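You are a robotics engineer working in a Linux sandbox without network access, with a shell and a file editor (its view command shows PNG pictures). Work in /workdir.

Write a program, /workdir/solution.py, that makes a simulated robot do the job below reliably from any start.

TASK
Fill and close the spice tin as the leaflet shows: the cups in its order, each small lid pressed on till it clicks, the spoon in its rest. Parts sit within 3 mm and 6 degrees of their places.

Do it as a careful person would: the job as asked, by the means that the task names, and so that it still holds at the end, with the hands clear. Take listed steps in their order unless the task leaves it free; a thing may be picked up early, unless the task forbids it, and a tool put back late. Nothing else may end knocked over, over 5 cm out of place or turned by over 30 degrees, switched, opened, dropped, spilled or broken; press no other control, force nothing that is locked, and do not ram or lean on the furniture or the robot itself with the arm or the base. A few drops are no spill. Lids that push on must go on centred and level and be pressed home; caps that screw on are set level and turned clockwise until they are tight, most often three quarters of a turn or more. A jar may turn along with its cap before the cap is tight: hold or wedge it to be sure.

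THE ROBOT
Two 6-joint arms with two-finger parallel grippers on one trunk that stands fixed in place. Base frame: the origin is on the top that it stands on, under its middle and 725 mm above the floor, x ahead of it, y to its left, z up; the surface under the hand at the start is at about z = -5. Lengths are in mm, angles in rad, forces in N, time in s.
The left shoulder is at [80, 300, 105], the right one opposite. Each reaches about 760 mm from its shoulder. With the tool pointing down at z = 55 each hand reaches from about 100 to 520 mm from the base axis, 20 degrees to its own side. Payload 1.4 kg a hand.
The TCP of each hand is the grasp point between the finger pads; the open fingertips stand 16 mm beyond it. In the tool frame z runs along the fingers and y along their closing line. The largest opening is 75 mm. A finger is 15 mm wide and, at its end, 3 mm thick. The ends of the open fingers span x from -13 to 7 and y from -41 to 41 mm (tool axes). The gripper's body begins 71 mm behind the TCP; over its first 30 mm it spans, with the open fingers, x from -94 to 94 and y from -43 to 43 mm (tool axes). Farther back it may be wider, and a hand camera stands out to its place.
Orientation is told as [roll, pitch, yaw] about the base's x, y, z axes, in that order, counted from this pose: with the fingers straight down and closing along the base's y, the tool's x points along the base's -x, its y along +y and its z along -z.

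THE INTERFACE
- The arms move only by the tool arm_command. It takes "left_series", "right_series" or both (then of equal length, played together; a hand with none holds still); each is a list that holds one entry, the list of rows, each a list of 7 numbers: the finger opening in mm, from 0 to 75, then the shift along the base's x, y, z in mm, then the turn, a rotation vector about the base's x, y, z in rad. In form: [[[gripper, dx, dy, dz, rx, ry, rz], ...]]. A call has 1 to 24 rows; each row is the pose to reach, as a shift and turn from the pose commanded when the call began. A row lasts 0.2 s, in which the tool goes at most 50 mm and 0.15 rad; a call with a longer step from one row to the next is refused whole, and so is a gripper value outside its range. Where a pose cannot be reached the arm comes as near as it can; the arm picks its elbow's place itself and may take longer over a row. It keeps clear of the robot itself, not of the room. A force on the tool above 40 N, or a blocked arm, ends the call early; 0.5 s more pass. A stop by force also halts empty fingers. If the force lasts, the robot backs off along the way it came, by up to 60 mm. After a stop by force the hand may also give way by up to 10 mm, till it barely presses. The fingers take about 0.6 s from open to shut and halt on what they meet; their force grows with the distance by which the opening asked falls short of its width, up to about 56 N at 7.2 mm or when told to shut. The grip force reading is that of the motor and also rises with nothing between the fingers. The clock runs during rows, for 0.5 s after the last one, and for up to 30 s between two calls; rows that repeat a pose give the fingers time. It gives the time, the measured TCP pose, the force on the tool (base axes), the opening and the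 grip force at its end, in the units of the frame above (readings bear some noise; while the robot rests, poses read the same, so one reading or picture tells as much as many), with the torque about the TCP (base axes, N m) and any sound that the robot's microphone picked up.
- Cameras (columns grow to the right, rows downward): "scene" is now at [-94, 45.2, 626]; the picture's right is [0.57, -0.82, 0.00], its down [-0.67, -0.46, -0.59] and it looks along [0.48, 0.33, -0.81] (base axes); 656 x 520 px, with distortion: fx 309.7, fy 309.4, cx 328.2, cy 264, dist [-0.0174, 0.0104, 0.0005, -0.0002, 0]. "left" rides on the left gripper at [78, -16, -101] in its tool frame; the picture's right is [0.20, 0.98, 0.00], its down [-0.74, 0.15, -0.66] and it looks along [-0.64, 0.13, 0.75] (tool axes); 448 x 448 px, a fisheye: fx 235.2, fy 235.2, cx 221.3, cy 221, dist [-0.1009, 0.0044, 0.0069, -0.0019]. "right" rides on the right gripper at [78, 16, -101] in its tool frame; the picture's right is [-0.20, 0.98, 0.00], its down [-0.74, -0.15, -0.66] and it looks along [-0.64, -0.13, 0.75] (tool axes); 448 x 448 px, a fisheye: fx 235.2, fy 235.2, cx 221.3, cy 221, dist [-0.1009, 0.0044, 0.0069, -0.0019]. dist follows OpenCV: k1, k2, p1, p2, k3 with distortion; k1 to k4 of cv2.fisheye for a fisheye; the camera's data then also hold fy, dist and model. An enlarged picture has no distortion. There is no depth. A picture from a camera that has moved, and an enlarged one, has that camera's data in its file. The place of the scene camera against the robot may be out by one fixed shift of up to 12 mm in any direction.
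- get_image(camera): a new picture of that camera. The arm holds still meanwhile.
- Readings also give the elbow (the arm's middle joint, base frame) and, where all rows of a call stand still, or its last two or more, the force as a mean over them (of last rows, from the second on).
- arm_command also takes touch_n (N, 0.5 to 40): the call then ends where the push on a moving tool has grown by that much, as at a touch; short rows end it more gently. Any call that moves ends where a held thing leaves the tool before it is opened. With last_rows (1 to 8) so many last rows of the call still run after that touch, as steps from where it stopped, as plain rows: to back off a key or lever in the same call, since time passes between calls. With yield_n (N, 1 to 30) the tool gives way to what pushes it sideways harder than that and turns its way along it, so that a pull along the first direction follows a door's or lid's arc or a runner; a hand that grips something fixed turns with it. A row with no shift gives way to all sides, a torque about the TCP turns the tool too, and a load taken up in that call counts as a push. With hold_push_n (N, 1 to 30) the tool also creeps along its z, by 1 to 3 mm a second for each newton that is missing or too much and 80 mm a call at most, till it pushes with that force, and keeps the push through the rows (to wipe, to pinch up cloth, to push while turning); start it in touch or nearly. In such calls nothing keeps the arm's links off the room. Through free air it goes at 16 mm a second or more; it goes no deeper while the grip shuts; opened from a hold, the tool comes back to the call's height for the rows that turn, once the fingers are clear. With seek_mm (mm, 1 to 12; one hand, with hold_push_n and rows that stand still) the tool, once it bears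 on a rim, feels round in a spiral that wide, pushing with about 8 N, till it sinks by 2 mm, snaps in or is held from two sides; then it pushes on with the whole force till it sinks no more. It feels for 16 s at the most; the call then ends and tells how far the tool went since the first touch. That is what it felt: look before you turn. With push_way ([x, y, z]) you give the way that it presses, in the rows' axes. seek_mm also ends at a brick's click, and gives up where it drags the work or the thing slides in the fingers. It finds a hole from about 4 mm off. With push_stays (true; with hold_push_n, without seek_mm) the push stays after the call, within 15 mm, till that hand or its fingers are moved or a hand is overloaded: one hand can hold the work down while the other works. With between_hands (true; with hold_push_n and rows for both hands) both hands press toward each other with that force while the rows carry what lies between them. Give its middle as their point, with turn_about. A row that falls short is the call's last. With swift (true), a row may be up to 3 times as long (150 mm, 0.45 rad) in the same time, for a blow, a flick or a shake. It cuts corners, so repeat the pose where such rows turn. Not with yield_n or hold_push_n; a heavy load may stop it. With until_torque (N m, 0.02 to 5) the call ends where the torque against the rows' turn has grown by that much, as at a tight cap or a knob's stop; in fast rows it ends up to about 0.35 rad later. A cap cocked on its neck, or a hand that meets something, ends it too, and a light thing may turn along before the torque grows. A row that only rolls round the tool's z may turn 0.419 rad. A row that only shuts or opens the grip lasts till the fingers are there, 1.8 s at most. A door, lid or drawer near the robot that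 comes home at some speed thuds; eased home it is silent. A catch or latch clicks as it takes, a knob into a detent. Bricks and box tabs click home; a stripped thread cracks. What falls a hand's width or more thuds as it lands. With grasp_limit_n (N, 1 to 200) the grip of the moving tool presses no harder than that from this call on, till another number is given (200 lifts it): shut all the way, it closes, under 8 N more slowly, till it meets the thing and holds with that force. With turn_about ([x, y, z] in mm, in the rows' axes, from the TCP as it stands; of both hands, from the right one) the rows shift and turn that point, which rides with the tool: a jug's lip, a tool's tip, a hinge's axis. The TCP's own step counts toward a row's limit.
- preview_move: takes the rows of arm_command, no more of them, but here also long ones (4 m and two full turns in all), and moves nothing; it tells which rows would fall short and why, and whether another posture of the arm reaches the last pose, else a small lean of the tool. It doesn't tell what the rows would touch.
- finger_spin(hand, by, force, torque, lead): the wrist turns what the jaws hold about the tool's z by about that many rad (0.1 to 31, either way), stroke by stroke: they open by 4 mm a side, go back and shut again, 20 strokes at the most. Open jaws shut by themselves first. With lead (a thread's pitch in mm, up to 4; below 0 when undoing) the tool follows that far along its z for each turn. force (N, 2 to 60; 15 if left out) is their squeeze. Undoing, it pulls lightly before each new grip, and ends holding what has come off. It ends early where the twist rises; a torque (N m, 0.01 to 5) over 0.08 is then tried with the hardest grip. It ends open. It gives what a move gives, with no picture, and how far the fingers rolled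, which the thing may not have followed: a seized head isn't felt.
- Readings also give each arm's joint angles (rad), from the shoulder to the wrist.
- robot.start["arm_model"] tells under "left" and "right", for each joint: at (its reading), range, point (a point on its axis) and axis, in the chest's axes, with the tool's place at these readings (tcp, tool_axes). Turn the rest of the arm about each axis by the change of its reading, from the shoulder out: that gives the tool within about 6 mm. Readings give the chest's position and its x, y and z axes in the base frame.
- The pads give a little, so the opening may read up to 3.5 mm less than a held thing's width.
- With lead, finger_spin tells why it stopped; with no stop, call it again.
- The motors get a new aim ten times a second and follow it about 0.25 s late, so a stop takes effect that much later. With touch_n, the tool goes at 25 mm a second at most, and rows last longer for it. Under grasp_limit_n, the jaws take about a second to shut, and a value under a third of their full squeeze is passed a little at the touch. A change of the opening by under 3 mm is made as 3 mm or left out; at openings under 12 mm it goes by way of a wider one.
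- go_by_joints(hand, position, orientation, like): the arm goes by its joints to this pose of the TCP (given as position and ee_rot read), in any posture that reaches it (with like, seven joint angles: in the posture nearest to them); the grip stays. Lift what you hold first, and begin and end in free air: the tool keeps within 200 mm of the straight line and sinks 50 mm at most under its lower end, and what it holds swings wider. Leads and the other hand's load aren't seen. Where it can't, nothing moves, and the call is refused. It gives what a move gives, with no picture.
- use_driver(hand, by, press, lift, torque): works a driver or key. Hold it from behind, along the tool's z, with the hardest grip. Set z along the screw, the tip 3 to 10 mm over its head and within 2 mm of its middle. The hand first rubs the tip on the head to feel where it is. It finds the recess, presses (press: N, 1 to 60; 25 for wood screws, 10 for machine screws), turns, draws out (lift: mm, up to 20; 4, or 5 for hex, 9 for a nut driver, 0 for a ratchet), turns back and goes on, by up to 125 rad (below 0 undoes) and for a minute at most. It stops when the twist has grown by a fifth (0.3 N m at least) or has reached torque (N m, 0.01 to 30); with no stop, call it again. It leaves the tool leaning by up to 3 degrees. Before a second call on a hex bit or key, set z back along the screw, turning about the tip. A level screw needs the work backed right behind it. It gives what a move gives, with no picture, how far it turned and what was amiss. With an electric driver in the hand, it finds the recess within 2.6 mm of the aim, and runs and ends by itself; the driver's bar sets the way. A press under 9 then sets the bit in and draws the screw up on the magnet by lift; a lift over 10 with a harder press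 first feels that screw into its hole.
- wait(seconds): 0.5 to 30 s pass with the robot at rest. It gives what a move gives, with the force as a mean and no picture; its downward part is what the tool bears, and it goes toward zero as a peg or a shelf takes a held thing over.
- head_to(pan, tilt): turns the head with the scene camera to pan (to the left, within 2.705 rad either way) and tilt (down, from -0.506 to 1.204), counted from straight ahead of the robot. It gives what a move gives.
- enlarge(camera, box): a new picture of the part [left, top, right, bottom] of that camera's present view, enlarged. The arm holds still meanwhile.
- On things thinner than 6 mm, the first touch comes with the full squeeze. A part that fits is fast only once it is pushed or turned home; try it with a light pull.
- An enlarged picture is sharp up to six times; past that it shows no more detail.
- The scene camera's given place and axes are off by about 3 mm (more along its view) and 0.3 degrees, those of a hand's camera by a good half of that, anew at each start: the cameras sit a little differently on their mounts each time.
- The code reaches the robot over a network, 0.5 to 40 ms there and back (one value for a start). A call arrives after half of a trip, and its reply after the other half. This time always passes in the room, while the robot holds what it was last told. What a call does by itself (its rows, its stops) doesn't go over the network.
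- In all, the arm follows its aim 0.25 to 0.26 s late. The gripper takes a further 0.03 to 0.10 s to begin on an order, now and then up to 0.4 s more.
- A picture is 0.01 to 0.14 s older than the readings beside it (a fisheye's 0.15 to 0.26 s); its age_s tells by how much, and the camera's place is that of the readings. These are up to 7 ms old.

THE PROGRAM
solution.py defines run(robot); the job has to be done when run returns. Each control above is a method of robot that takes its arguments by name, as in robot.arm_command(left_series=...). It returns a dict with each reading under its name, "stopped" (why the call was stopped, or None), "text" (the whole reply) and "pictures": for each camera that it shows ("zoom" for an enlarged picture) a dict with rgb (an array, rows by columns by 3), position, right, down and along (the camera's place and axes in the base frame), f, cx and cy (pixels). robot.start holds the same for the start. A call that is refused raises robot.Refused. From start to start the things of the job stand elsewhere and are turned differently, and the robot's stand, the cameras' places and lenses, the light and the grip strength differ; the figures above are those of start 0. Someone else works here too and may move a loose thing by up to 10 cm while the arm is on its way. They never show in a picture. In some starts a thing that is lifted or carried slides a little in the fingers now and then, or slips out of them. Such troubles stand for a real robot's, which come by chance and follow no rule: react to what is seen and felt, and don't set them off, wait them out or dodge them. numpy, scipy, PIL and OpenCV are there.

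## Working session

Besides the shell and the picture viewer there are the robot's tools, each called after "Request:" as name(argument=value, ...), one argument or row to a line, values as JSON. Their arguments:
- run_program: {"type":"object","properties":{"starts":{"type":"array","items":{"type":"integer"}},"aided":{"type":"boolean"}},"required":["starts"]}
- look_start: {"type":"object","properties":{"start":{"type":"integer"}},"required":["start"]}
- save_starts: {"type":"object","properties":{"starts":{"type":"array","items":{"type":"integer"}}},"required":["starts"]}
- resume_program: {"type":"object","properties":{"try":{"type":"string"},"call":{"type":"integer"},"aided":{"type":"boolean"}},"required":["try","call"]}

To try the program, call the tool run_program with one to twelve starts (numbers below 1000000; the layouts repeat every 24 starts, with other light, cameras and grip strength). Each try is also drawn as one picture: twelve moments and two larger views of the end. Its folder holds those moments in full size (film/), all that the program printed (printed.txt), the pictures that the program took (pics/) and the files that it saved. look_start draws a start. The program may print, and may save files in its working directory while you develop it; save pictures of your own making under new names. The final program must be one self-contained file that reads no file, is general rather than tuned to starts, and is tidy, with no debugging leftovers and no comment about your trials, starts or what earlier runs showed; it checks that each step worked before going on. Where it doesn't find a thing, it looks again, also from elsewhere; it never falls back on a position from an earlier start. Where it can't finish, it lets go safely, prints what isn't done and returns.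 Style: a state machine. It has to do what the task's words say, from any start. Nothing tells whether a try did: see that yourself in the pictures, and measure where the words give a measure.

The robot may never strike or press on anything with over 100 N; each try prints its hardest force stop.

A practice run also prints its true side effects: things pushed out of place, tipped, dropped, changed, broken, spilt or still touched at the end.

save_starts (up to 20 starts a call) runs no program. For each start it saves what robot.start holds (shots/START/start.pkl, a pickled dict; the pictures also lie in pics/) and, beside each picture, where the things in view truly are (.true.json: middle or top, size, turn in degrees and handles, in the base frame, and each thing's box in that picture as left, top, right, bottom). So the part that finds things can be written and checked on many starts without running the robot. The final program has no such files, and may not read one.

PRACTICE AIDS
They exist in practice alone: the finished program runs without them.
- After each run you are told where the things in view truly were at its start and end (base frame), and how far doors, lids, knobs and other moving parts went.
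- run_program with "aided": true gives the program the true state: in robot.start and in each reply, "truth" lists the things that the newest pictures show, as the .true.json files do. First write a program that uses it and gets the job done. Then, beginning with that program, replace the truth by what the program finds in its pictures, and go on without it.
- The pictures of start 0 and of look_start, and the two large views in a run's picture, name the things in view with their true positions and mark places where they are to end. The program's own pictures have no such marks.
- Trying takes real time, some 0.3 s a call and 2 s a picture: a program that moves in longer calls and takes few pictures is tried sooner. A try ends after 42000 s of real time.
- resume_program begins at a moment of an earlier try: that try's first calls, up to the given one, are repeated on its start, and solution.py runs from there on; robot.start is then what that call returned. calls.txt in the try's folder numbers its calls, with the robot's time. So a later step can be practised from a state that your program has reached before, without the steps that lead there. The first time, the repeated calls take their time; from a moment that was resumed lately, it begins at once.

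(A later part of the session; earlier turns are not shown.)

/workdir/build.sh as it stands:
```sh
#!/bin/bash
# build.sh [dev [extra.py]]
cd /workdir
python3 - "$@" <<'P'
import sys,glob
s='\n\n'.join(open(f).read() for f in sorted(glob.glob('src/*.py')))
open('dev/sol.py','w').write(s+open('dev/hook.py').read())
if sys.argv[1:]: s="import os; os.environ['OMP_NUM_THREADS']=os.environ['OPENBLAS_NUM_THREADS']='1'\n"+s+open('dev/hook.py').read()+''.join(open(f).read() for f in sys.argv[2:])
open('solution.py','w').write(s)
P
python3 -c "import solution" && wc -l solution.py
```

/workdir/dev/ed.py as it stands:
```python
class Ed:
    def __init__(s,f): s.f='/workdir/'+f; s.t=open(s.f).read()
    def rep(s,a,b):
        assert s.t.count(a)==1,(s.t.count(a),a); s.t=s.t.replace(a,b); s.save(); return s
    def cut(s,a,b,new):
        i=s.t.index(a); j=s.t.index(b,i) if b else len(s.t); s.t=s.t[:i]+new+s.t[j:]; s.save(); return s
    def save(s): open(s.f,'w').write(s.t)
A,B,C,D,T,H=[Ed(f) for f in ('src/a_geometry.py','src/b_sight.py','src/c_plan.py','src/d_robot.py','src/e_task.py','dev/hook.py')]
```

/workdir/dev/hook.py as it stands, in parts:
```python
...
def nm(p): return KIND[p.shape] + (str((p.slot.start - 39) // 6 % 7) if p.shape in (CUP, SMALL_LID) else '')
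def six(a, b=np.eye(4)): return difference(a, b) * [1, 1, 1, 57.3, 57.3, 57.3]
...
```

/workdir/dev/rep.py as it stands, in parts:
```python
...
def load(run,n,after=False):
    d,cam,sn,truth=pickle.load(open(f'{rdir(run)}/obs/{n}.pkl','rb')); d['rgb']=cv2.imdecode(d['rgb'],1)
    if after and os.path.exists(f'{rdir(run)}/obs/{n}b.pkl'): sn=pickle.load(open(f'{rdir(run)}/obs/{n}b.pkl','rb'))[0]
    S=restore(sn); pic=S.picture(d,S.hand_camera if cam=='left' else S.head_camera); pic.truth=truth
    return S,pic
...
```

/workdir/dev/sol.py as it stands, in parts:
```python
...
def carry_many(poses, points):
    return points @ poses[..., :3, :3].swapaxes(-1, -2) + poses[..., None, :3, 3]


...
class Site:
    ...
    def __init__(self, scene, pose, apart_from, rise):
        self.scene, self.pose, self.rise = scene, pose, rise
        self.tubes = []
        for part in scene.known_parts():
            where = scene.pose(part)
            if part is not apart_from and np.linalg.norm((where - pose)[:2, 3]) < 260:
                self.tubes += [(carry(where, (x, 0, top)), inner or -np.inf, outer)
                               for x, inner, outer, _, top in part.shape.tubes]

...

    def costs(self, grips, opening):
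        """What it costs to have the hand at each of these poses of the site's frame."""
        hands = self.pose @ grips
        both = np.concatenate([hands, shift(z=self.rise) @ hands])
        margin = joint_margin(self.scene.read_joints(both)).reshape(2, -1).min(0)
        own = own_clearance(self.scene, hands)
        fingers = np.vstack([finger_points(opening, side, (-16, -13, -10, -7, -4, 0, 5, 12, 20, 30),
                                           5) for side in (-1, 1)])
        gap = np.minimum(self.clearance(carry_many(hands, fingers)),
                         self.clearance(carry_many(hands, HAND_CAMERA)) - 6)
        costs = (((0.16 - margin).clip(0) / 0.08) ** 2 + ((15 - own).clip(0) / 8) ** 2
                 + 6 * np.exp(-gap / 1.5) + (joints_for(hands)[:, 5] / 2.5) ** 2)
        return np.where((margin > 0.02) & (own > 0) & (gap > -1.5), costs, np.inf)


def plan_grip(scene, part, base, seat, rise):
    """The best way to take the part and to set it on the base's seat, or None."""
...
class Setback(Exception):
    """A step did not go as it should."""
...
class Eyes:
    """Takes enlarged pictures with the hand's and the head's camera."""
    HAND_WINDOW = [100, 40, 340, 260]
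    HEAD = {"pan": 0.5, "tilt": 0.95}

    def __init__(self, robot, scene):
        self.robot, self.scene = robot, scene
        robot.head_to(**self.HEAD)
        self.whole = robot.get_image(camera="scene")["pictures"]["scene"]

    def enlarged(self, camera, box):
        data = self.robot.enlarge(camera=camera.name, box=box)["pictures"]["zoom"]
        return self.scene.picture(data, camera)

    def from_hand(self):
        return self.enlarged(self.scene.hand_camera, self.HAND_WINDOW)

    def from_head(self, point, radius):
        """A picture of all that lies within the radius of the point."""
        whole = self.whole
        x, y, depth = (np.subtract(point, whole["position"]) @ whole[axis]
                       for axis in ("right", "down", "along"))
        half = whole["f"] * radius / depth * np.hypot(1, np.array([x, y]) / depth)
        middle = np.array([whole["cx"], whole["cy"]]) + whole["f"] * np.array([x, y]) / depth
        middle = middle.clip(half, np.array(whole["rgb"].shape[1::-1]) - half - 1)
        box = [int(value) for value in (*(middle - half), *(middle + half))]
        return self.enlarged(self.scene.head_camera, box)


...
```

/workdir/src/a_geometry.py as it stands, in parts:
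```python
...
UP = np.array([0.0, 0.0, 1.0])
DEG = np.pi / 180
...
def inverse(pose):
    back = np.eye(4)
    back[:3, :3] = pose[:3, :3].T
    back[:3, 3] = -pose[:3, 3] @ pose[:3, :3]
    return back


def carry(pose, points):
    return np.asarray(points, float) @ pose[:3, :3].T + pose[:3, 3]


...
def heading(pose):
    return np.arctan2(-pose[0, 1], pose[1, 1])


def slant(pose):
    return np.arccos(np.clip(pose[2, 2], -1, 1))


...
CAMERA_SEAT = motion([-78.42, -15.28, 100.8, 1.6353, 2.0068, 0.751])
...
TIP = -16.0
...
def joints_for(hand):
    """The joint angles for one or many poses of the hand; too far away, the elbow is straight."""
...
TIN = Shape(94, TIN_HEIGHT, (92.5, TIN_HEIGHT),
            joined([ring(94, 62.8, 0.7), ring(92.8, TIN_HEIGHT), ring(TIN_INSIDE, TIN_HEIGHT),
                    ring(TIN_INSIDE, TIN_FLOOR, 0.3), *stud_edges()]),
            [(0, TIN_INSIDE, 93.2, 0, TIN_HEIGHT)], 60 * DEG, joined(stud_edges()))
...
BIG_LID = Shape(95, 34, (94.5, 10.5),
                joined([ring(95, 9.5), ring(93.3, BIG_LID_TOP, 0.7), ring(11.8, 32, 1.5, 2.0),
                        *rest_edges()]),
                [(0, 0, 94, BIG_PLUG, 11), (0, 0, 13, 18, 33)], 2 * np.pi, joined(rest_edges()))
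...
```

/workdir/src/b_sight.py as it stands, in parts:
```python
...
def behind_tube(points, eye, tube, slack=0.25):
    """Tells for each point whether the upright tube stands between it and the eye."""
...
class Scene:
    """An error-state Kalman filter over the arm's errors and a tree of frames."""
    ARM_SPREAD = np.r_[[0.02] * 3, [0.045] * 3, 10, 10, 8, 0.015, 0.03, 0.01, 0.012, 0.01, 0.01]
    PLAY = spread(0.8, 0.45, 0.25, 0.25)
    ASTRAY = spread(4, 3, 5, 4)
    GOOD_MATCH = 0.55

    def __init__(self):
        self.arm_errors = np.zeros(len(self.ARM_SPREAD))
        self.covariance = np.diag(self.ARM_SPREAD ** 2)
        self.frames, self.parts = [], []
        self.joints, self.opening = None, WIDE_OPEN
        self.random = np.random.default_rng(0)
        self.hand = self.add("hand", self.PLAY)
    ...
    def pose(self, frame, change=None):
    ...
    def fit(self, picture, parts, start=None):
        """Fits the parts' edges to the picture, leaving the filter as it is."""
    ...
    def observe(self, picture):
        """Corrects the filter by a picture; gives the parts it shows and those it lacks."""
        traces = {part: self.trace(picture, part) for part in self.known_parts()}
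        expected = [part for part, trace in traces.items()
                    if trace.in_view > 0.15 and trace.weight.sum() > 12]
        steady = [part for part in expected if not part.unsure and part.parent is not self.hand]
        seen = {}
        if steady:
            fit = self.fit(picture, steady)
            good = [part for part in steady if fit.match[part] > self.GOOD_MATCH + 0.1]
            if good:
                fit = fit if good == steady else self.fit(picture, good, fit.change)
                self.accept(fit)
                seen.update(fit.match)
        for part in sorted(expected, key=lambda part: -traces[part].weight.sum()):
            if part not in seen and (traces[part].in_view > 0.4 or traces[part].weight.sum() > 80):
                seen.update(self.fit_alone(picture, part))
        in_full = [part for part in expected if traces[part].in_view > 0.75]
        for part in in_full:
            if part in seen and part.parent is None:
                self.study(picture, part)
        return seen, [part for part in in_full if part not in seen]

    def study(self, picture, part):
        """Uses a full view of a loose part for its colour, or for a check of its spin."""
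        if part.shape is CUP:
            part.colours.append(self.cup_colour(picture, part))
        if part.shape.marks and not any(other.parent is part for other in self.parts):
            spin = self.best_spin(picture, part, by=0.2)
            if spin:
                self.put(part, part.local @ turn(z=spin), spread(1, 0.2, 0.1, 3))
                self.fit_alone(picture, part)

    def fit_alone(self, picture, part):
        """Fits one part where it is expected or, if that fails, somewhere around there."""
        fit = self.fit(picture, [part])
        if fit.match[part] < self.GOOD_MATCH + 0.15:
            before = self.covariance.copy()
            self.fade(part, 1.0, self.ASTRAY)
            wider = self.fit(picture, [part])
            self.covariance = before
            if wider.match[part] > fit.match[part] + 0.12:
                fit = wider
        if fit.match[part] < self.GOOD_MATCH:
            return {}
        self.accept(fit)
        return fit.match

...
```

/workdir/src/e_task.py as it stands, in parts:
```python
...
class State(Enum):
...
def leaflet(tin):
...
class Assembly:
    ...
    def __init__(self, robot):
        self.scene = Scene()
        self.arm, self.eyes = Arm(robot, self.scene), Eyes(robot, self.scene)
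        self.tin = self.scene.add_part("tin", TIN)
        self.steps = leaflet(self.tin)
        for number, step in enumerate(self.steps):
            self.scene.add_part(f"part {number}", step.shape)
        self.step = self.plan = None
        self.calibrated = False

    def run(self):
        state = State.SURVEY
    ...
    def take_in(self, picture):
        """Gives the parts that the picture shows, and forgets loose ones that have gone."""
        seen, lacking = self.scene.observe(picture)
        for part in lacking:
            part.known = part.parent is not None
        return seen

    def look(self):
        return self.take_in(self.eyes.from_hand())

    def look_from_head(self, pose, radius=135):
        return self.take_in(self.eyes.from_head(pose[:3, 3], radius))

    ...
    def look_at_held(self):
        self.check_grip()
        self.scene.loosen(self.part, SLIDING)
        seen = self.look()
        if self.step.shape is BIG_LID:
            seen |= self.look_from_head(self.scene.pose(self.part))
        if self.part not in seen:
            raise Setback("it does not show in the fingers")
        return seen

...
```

Request:
run_program(
  starts=[8],
  aided=true,
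)

```text
start 8: the program ran to its end; ended at 252 s after 175 calls; force stops 0; side effects: sp fennel is still touched; picture: runs/012_start8/film.png
truly, at the start (base frame, mm): round spice tin middle [286.0, 302.0, 33.0], turned -102.0 degrees; salt cup middle [261.0, 636.0, 18.0], turned -102.0 degrees; turmeric cup middle [244.0, 554.0, 18.0], turned -102.0 degrees; chilli cup middle [279.0, 718.0, 18.0], turned -102.0 degrees; mustard cup middle [227.0, 471.0, 18.0], turned -102.0 degrees; fennel cup middle [345.0, 618.0, 18.0], turned -102.0 degrees; cumin cup middle [311.0, 454.0, 18.0], turned -102.0 degrees; rock salt cup middle [328.0, 536.0, 18.0], turned -102.0 degrees; big tin lid middle [329.0, -13.0, 17.0], turned -102.0 degrees; spice spoon middle [379.0, 697.0, 6.0], turned -12.0 degrees; small cup lid middle [160.0, 176.0, 11.0], turned -102.0 degrees; small cup lid middle [229.0, 161.0, 11.0], turned -102.0 degrees; small cup lid middle [143.0, 93.0, 11.0], turned -102.0 degrees; small cup lid middle [211.0, 79.0, 11.0], turned -102.0 degrees; small cup lid middle [125.0, 11.0, 11.0], turned -102.0 degrees; small cup lid middle [194.0, -3.0, 11.0], turned -102.0 degrees
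truly, at the end (base frame, mm): round spice tin middle [286.0, 302.0, 33.0], turned -102.0 degrees; salt cup middle [287.0, 301.0, 22.0], turned -168.0 degrees; turmeric cup middle [332.0, 260.0, 22.0], turned 141.0 degrees; chilli cup middle [344.0, 320.0, 22.0], turned -163.0 degrees; mustard cup middle [298.0, 361.0, 22.0], turned 91.0 degrees; fennel cup middle [144.0, 598.0, 115.0], turned -76.0 degrees; cumin cup middle [230.0, 283.0, 22.0], turned -118.0 degrees; rock salt cup middle [275.0, 243.0, 22.0], turned -92.0 degrees; big tin lid middle [329.0, -13.0, 17.0], turned -102.0 degrees; spice spoon middle [379.0, 697.0, 6.0], turned -12.0 degrees; small cup lid middle [160.0, 176.0, 11.0], turned -102.0 degrees; small cup lid middle [229.0, 161.0, 11.0], turned -102.0 degrees; small cup lid middle [143.0, 93.0, 11.0], turned -102.0 degrees; small cup lid middle [211.0, 79.0, 11.0], turned -102.0 degrees; small cup lid middle [125.0, 11.0, 11.0], turned -102.0 degrees; small cup lid middle [194.0, -3.0, 11.0], turned -102.0 degrees
undone ['fennel cup'] ['ALIGN@174'] cpu 30
```

```bash
cd /workdir; d=$(ls -d runs/* | tail -1); wc $d/out.txt; sed -n '/colours/,$p' $d/out.txt | head -42 | cut -c1-260
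```

```text
  246  3827 19819 runs/012_start8/out.txt
  colours [33.  7. 17.] [56. 16. 16.] [ 48. -14.  33.] [42. 35. 28.] [57. 13. 53.] [75. -1.  8.] [24.  1.  4.] arm [ -0.2   0.2   0.4  -1.9  -1.2  -1.6 -11.2   0.   -4.2  -0.   -1.1   0.    0.4   0.   -0. ] seat [ 2.7 -1.8  0.9  0.  -0.  -0.1]
CHOOSE  cpu12
APPROACH salt cup cpu12
  #26 t46 13r g75 [-13.1 -28.3 -57.6  -5.6   8.8  44.5] p [263.7, 629.5, 71.4] F [1.1, 2.6, 0.8] o 75.0  
  #27 L c1:98 c2:98 c3:82 c4:98 c5:78   hand[ -1.9  -0.4 -35.2   0.1  -0.3   0. ]
  plan 1.3 lean 4 tip [ 1.4 -0.  14.3] open 75.0 yaw 65 -2 skew 0
GRASP salt cup cpu12
  #28 t48 5r g75 [  0.3   0.5 -31.3   0.3  -0.    0. ] p [264.7, 630.6, 40.8] F [0.5, 0.6, 0.3] o 75.0  
  #29 L c1:98 c2:94 c3:80 c4:99 c5:89   hand[-1.5  0.1 -5.2  0.2 -0.  -0. ]
  #30 t49 3r g75 [-0.6 -0.9 -5.3  0.1  0.1 -0. ] p [263.6, 628.9, 34.0] F [1.4, 3.0, 1.0] o 75.0  
  #31 t52 5r g0 [0. 0. 0. 0. 0. 0.] p [263.2, 630.0, 34.5] F [-1.2, -0.7, -0.3] o 57.1  
CARRY salt cup cpu13
  #32 t54 5r g0 [ 0.1 -0.1 12.   0.   0.   0. ] p [263.5, 630.2, 45.7] F [-2.8, -4.3, -1.9] o 57.1  
  #33 L c1:98 c2:97 c3:77 c4:99 c5:88  seat[-25.8 333.3   7.6   0.    0.2  66.3] hand[ 0.3  0.2  1.  -0.2  0.4  0. ]
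  #34 t58 18r g0 [  23.4 -327.6   64.1   -1.6    0.1  -66.2] p [288.0, 301.6, 110.2] F [2.2, 0.5, 0.3] o 57.1  
  #35 L T:91 c0:83 l0:100 c5:83  seat[ 1.5 -1.1 74.7 -0.  -0.1  0.3] hand[ 0.3  0.2  1.2 -0.1  0.1  0. ]
ALIGN salt cup cpu13
  #36 t60 7r g0 [ -1.7   1.1 -36.7   0.    0.2  -0.3] p [285.4, 303.2, 74.8] F [0.5, -1.0, -0.7] o 57.1  
  #37 L T:93 c0:86 l0:100 c5:80  seat[-0.5  0.2 39.1 -0.1 -0.2  0.2] hand[ 0.4  0.2  1.  -0.2  0.2  0. ]
  #38 t62 6r g0 [  0.3  -0.2 -30.1   0.1   0.1  -0.2] p [285.3, 304.1, 44.3] F [0.2, -0.6, 0.0] o 57.1  
  #39 L T:90 c0:88 c5:81  seat[-0.9  0.7  8.8 -0.1 -0.  -0.1] hand[ 0.3  0.1  1.2 -0.3  0.4  0. ]
  #40 t63 3r g0 [ 0.9 -0.7  0.2  0.1 -0.   0.1] p [286.4, 303.2, 43.8] F [-1.3, 1.1, -0.9] o 57.1  
  #41 L T:89 c0:88 c5:79  seat[ 0.2  0.6  8.2 -0.1  0.1 -0.2] hand[ 0.2  0.2  1.3 -0.3  0.6  0. ]
SET_DOWN salt cup cpu13
  #42 t66 5r g0 [-0.3 -0.7 -9.4  0.1 -0.1  0.1] p [285.4, 302.1, 36.1] F [-0.5, 1.5, 7.8] o 57.1  
  #43 L T:87 c5:80  seat[-0.5 -0.5  0.9  0.   0.1 -0.1] hand[ 0.3  0.2  1.2 -0.2  0.6  0. ]
  #44 t67 3r g0 [ 0.4  0.5 -2.1 -0.  -0.1  0.1] p [285.4, 302.2, 35.8] F [1.9, 1.0, 11.0] o 57.1  
  #45 L T:87 c5:83  seat[-0.5 -0.4  0.9  0.1  0.1  0.3] hand[ 0.3  0.2  1.3 -0.2  0.4  0. ]
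  #46 t69 3r g0 [ 0.4  0.5 -2.1 -0.1 -0.1 -0.3] p [285.4, 302.2, 34.3] F [0.3, -0.7, 13.6] o 57.1  
  #47 L T:87 c5:83  seat[-0.3 -0.5  0.7  0.  -0.   0.6] hand[ 0.5  0.2  2.3 -0.2  0.6  0. ]
RELEASE salt cup cpu14
  #48 t70 2r g62 [0. 0. 0. 0. 0. 0.] p [286.0, 302.2, 30.7] F [0.4, -0.5, 0.8] o 62.1  
  #49 t73 9r g62 [ 0.5 -0.  48.2 -0.  -0.  -0. ] p [287.3, 302.9, 78.2] F [0.1, -0.5, -0.9] o 62.1  
CHECK salt cup cpu14
  #50 L T:92 c0:88 l0:100 c5:81  seat[-0.5 -0.6  1.1 -0.2  0.4  0.6]
CHOOSE  cpu14
APPROACH mustard cup cpu14
  #51 t77 18r g75 [-59.  165.6  -8.1  -0.7   3.5  66.6] p [228.1, 467.3, 70.4] F [0.3, -0.3, -0.3] o 75.0  
  #52 L T:90 c0:96 c1:85 c4:77 c6:92   hand[  0.4  -0.1 -36.6  -0.   -0.    0.3]
  plan 1.8 lean 0 tip [ 1.4  0.  14. ] open 75.0 yaw 65 -102 skew 0
GRASP mustard cup cpu14
  #53 t79 5r g75 [ -0.2   0.5 -32.8  -0.   -0.    0.3] p [228.2, 468.0, 38.3] F [-0.7, -0.9, 1.0] o 75.0  
```

```bash
cd /workdir; d=runs/012_start8; grep -A1 "^CHECK" $d/out.txt | grep seat | cut -c1-200; grep plan $d/out.txt; tail -22 $d/out.txt | head -18 | cut -c1-200; cd dev; python3 rep.py 3 530 012_start8:170a 172a 174
```

```text
  #50 L T:92 c0:88 l0:100 c5:81  seat[-0.5 -0.6  1.1 -0.2  0.4  0.6]
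  #70 L T:81 c0:97 c5:83 c6:80  seat[-0.8  0.7  0.4  0.1 -0.  -0.2]
  #92 L T:68 c5:87 c6:91 c3:92  seat[ 0.7 -0.2  0.6 -0.1  0.1  0.2]
  #116 L T:90 c3:92 c5:91 c6:91 l1:84 l4:72 B:88 c4:90  seat[ 0.8 -1.5  0.9 -0.1 -0.1 -0.2]
  #139 L T:83 c3:85 c4:90 c6:93 l0:99 l3:100 c1:81 c5:63  seat[-0.4  0.   0.7 -0.4  0.3  0.2]
  #160 L T:80 c1:91 c3:75 c4:89 c5:73 c6:85 l0:99 l3:100 c0:81  seat[ 0.5  0.2  0.5 -0.1  0.  -0.4]
  plan 1.3 lean 4 tip [ 1.4 -0.  14.3] open 75.0 yaw 65 -2 skew 0
  plan 1.8 lean 0 tip [ 1.4  0.  14. ] open 75.0 yaw 65 -102 skew 0
  plan 3.2 lean 32 tip [ 3.   0.  24.3] open 75.0 yaw 65 3 skew 0
  plan 3.6 lean 32 tip [ 1.5  0.  24.3] open 75.0 yaw 55 -62 skew 0
  plan 4.9 lean 0 tip [ 1.4 -0.  20. ] open 75.0 yaw 45 53 skew 0
  plan 8.4 lean 8 tip [-4.6  0.  24.6] open 75.0 yaw 35 19 skew 0
  plan 6.7 lean 20 tip [-4.6  0.  18.5] open 75.0 yaw 50 -41 skew 0
  plan 6.7 lean 20 tip [-4.6  0.  18.5] open 75.0 yaw 50 -41 skew 0
GRASP fennel cup cpu29
  #163 t232 5r g75 [  2.1  -0.7 -34.   -0.2  -0.   -0.1] p [342.2, 604.8, 40.4] F [-0.2, -0.3, 1.3] o 75.0  
  #164 L c2:90 S:85   hand[-2.7  1.3 -4.5  0.2 -0.1 -0.1]
  #165 t233 3r g75 [-1.7  0.1 -5.2  0.2  0.1 -0.1] p [340.4, 604.3, 34.7] F [1.4, 0.4, 0.0] o 75.0  
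  #166 t236 5r g0 [0. 0. 0. 0. 0. 0.] p [340.7, 604.2, 34.3] F [0.6, 1.3, 0.5] o 57.3  
CARRY fennel cup cpu29
  #167 t237 5r g0 [ 0.1 -0.1 12.1  0.  -0.  -0. ] p [339.9, 604.7, 45.0] F [-0.7, -1.3, -1.4] o 57.3  
  #168 L c2:88  seat[103.4 276.7   7.5  -0.2   0.1  91.5] hand[ 0.9 -0.1  1.3 -0.2  0.   0.1]
  #169 t242 21r g0 [-107.6 -258.    66.5   -3.5    0.6  -91.6] p [232.8, 347.3, 110.9] F [0.7, -0.4, -0.2] o 57.3  
  #170 L T:84 c0:89 c1:83 c6:92 l0:92 l1:92 l3:100 B:85 c2:93  seat[ 0.8 -0.3 73.8 -0.3 -0.1 -0.2] hand[ 0.9 -0.1  1.3 -0.2 -0.1  0.1]
ALIGN fennel cup cpu29
  #171 t244 6r g0 [ -1.1   0.3 -35.7   0.3   0.1   0.2] p [230.7, 347.1, 75.8] F [1.5, 0.4, -0.5] o 57.3  
  #172 L T:78 c0:92 c1:69 c4:85 c6:88 l0:88 l1:89 l3:97 B:91 c2:92  seat[-0.7 -0.4 38.3 -0.1 -0.4 -0.2] hand[ 1.  -0.1  1.1 -0.2 -0.1  0.1]
  #173 t246 6r g0 [  0.7   0.4 -29.2   0.1   0.4   0.2] p [233.5, 346.6, 46.1] F [1.7, -2.6, 1.7] o 57.3  
  #174 L T:68 c3:83 c4:85 c5:82 l0:87 l1:85 B:95  seat[ 2.3 -1.4  8.8 -0.3 -0.2 -0.2] hand[ 1.1 -0.1  1.1 -0.2 -0.1  0.1]
ALIGN, fennel cup: it does not show in the fingers
RECOVER fennel cup cpu30
```

View /workdir/pics/a.png

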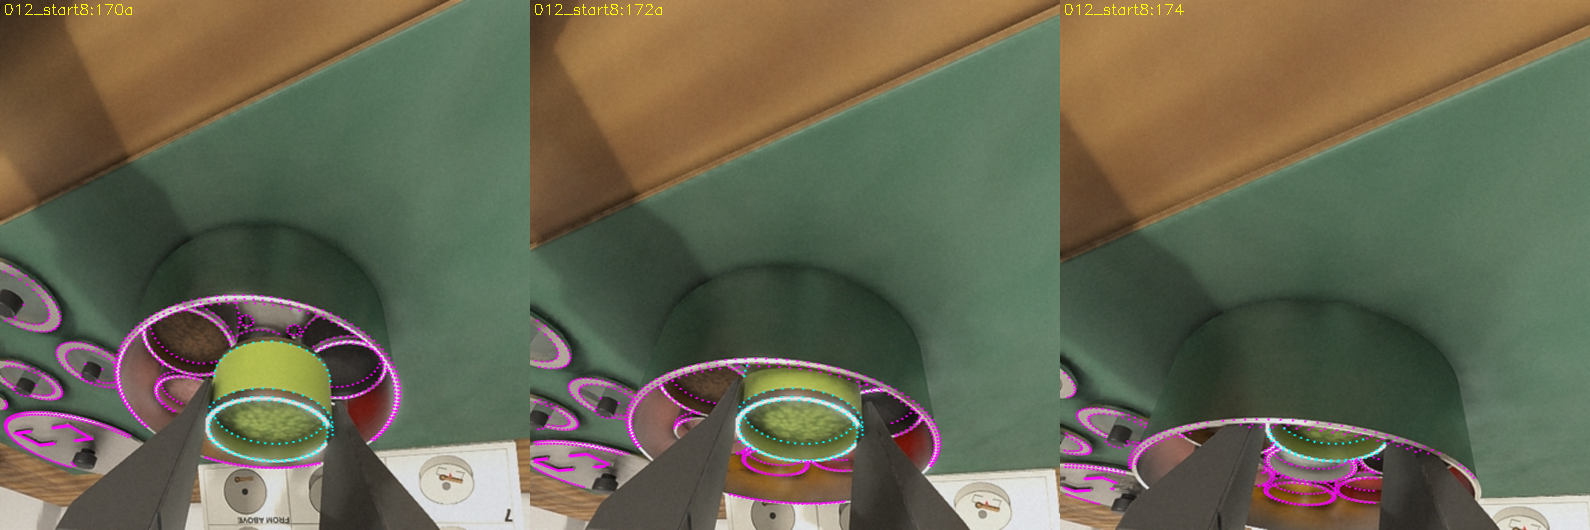

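```bash
cd /workdir/dev; python3 - <<'E'
from ed import *
B.cut("        for part in sorted(expected, key","    def study",'''        lacking = {}
        for part in sorted(expected, key=lambda part: -traces[part].weight.sum()):
            plain = traces[part].in_view > 0.4 or traces[part].weight.sum() > 80
            if part not in seen:
                seen.update(self.fit_alone(picture, part, plain))
            if part not in seen and plain:
                lacking[part] = traces[part].in_view
            if part in seen and part.parent is None and traces[part].in_view > self.FULL_VIEW:
                self.study(picture, part)
        return seen, lacking

''')
B.rep("GOOD_MATCH = 0.55","GOOD_MATCH, FULL_VIEW = 0.55, 0.75").rep("def fit_alone(self, picture, part):","def fit_alone(self, picture, part, around=False):").rep("if fit.match[part] < self.GOOD_MATCH + 0.15:","if around and fit.match[part] < self.GOOD_MATCH + 0.15:")
B.rep("gives the parts it shows and those it lacks.",'''gives the match of the parts that it shows,
        and how much should have been in view of those that it lacks.''')
T.cut("        seen, lacking = self.scene.observe","        return seen",'''        seen, self.lacking = self.scene.observe(picture)
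        for part, in_view in self.lacking.items():
            part.known = part.parent is not None or in_view < Scene.FULL_VIEW
''').rep("        self.calibrated = False\n","        self.calibrated = False\n        self.lacking = {}\n")
T.cut("        seen = self.look()\n        if self.step.shape is BIG","            raise Setback(\"it does not show in the fingers",'''        seen = self.look()
        lacking = self.part in self.lacking
        if self.step.shape is BIG_LID:
            seen |= self.look_from_head(self.scene.pose(self.part))
        if lacking and self.part not in seen:
''')
D.rep("    HAND_WINDOW = [100, 40, 340, 260]\n","").rep("        return self.enlarged(self.scene.hand_camera, self.HAND_WINDOW)",'''        """A picture that reaches from straight under the camera to beyond the fingertips."""
        top = int(min(55 + 2.5 * slant(self.scene.pose(self.scene.hand)) / DEG, 120))
        return self.enlarged(self.scene.hand_camera, [100, top, 340, top + 225])''')
C.rep('''        self.tubes = []
''','''        self.tubes = []
        self.to_tin = inverse(scene.pose(scene.parts[0]))
''').rep('''    def costs(self''','''    def blindness(self, hands):
        """How much of the place under the fingers the tin's wall hides from the camera."""
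        cameras = carry(self.to_tin, (hands @ CAMERA_SEAT)[:, :3, 3])
        tips = carry(self.to_tin, carry_many(hands, TIP * UP[None]).mean((0, 1)))
        return np.mean([behind_tube(cameras, tips + z * UP, TIN.tubes[0])
                        for z in range(-30, 10, 5)], axis=0)

    def costs(self''').rep("(joints_for(hands)[:, 5] / 2.5) ** 2)","(joints_for(hands)[:, 5] / 2.5) ** 2\n                 + 2 * self.blindness(hands))")
E
../build.sh dev; python3 - <<'E'
from rep import *
S,pic=load('012_start8',160,True); print([(t['name'][:5],t['foot_top_z']) for t in pic.truth])
for p in S.parts[:8]: print(nm(p),six(S.pose(p)))
steps=leaflet(S.parts[0])
print(plan_grip(S,S.parts[3],S.parts[0],steps[6].seat,74).cost)
for c in S.parts[1:8]:
  if c.parent:
    t=time.time(); P=plan_grip(S,S.parts[8],c,steps[8].seat,45); print(round(P.cost,1),slant(P.hold)/DEG,np.arctan2(*c.local[1::-1,3])/DEG,heading(S.pose(c)@P.seat@P.hold)/DEG,time.time()-t)
E
cat > o_skip.py <<'E'
def OPTIONS(A, state, nxt):
    if state is State.SURVEY and len(A.steps) == 16: A.steps = [A.steps[i] for i in KEEP]
E
echo "KEEP=(0,5,7,12,14,15)" > o_k.py; ../build.sh dev dev/o_skip.py dev/o_k.py
```

```text
1432 solution.py
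[('round', [1.0, 65.0]), ('salt ', [5.0, 39.0]), ('turme', [5.0, 39.0]), ('chill', [5.0, 39.0]), ('musta', [5.0, 39.0]), ('fenne', [1.0, 35.0]), ('cumin', [5.0, 39.0]), ('rock ', [5.0, 39.0]), ('big t', [1.0, 34.0]), ('spice', [1.0, 12.0]), ('small', [1.0, 22.0]), ('small', [1.0, 22.0]), ('small', [1.0, 22.0]), ('small', [1.0, 22.0]), ('small', [1.0, 22.0]), ('small', [1.0, 22.0])]
T [282.  300.7  -0.   -0.   -0.  -11.1]
c0 [225.7 281.5   4.5  -0.2  -0.  -16.6]
c1 [270.4 241.7   4.2  -0.3  -0.3   9. ]
c2 [340.4 617.2   0.   -0.    0.    0.3]
c3 [339.7 319.5   4.6  -0.1  -0.1 -61. ]
c4 [ 327.8  259.6    4.6    0.3   -0.3 -116.4]
c5 [281.7 300.4   4.5   0.   -0.1 -65.5]
c6 [ 293.2  359.7    4.5    0.1   -0.4 -166.2]
8.72992474123842
0.1 4.000000000000042 -150.02909005813586 23.427705322792015 0.016622066497802734
0.0 7.999999999999981 -89.9155411811093 -16.0113482204305 0.007265567779541016
0.0 7.999999999999981 29.110087466487773 18.972209264701046 0.007071733474731445
0.1 7.999999999999981 -30.81227921729682 -41.36897377891206 0.012041807174682617
0.0 7.999999999999981 -118.45358347786105 -0.45257166142998717 0.007231950759887695
0.0 7.999999999999981 90.40102965424434 -6.1784974190058355 0.007047414779663086
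1435 solution.py
```

Request:
run_program(
  starts=[0],
  aided=true,
)

```text
start 0: the program ran to its end; ended at 71 s after 50 calls; force stops 0; side effects: sp salt is still touched; picture: runs/013_start0/film.png
truly, at the start (base frame, mm): round spice tin middle [268.0, 364.0, 36.0], turned -91.0 degrees; salt cup middle [182.0, 687.0, 21.0], turned -91.0 degrees; turmeric cup middle [180.0, 603.0, 21.0], turned -91.0 degrees; chilli cup middle [184.0, 771.0, 21.0], turned -91.0 degrees; mustard cup middle [178.0, 519.0, 21.0], turned -91.0 degrees; fennel cup middle [268.0, 685.0, 21.0], turned -91.0 degrees; cumin cup middle [264.0, 517.0, 21.0], turned -91.0 degrees; rock salt cup middle [266.0, 601.0, 21.0], turned -91.0 degrees; big tin lid middle [368.0, 62.0, 21.0], turned -91.0 degrees; spice spoon middle [287.0, 769.0, 10.0], turned -1.0 degrees; small cup lid middle [167.0, 216.0, 15.0], turned -91.0 degrees; small cup lid middle [237.0, 215.0, 15.0], turned -91.0 degrees; small cup lid middle [165.0, 132.0, 15.0], turned -91.0 degrees; small cup lid middle [235.0, 131.0, 15.0], turned -91.0 degrees; small cup lid middle [164.0, 48.0, 15.0], turned -91.0 degrees; small cup lid middle [234.0, 47.0, 15.0], turned -91.0 degrees
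truly, at the end (base frame, mm): round spice tin middle [268.0, 364.0, 36.0], turned -91.0 degrees; salt cup middle [145.0, 595.0, 114.0], turned -96.0 degrees; turmeric cup middle [180.0, 603.0, 21.0], turned -91.0 degrees; chilli cup middle [184.0, 771.0, 21.0], turned -91.0 degrees; mustard cup middle [178.0, 519.0, 21.0], turned -91.0 degrees; fennel cup middle [268.0, 685.0, 21.0], turned -91.0 degrees; cumin cup middle [264.0, 517.0, 21.0], turned -91.0 degrees; rock salt cup middle [266.0, 601.0, 21.0], turned -91.0 degrees; big tin lid middle [368.0, 62.0, 21.0], turned -91.0 degrees; spice spoon middle [287.0, 769.0, 10.0], turned -1.0 degrees; small cup lid middle [167.0, 216.0, 15.0], turned -91.0 degrees; small cup lid middle [237.0, 215.0, 15.0], turned -91.0 degrees; small cup lid middle [165.0, 132.0, 15.0], turned -91.0 degrees; small cup lid middle [235.0, 131.0, 15.0], turned -91.0 degrees; small cup lid middle [164.0, 48.0, 15.0], turned -91.0 degrees; small cup lid middle [234.0, 47.0, 15.0], turned -91.0 degrees
undone ['salt cup'] ['SET_DOWN@49'] cpu 13
```

```bash
cd /workdir; d=$(ls -d runs/* | tail -1); wc $d/out.txt; sed -n '/CARRY lid/,$p' $d/out.txt | head -36 | cut -c1-220
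```

```text
  67 1015 5316 runs/013_start0/out.txt
```

```bash
cd /workdir; cat build.sh; wc -l src/*.py; ls dev
```

```text
#!/bin/bash
# build.sh [dev [extra.py]]
cd /workdir
python3 - "$@" <<'P'
import sys,glob
s='\n\n'.join(open(f).read() for f in sorted(glob.glob('src/*.py')))
open('dev/sol.py','w').write(s+open('dev/hook.py').read())
if sys.argv[1:]: s="import os; os.environ['OMP_NUM_THREADS']=os.environ['OPENBLAS_NUM_THREADS']='1'\n"+s+open('dev/hook.py').read()+''.join(open(f).read() for f in sys.argv[2:])
open('solution.py','w').write(s)
P
python3 -c "import solution" && wc -l solution.py
  255 src/a_geometry.py
  516 src/b_sight.py
  158 src/c_plan.py
  126 src/d_robot.py
  311 src/e_task.py
 1366 total
__pycache__
basic.py
ed.py
fit.py
fit1.pkl
geo.py
hook.py
o_cal.py
o_k.py
o_skip.py
rec.pkl
rep.py
sol.py
t1.py
t10.py
t11.py
t12.py
t13.py
t14.py
t15.py
t16.py
t17.py
t2.py
t3.py
t4.py
t5.py
t6.py
t7.py
t8.py
t9.py
t9b.py
```

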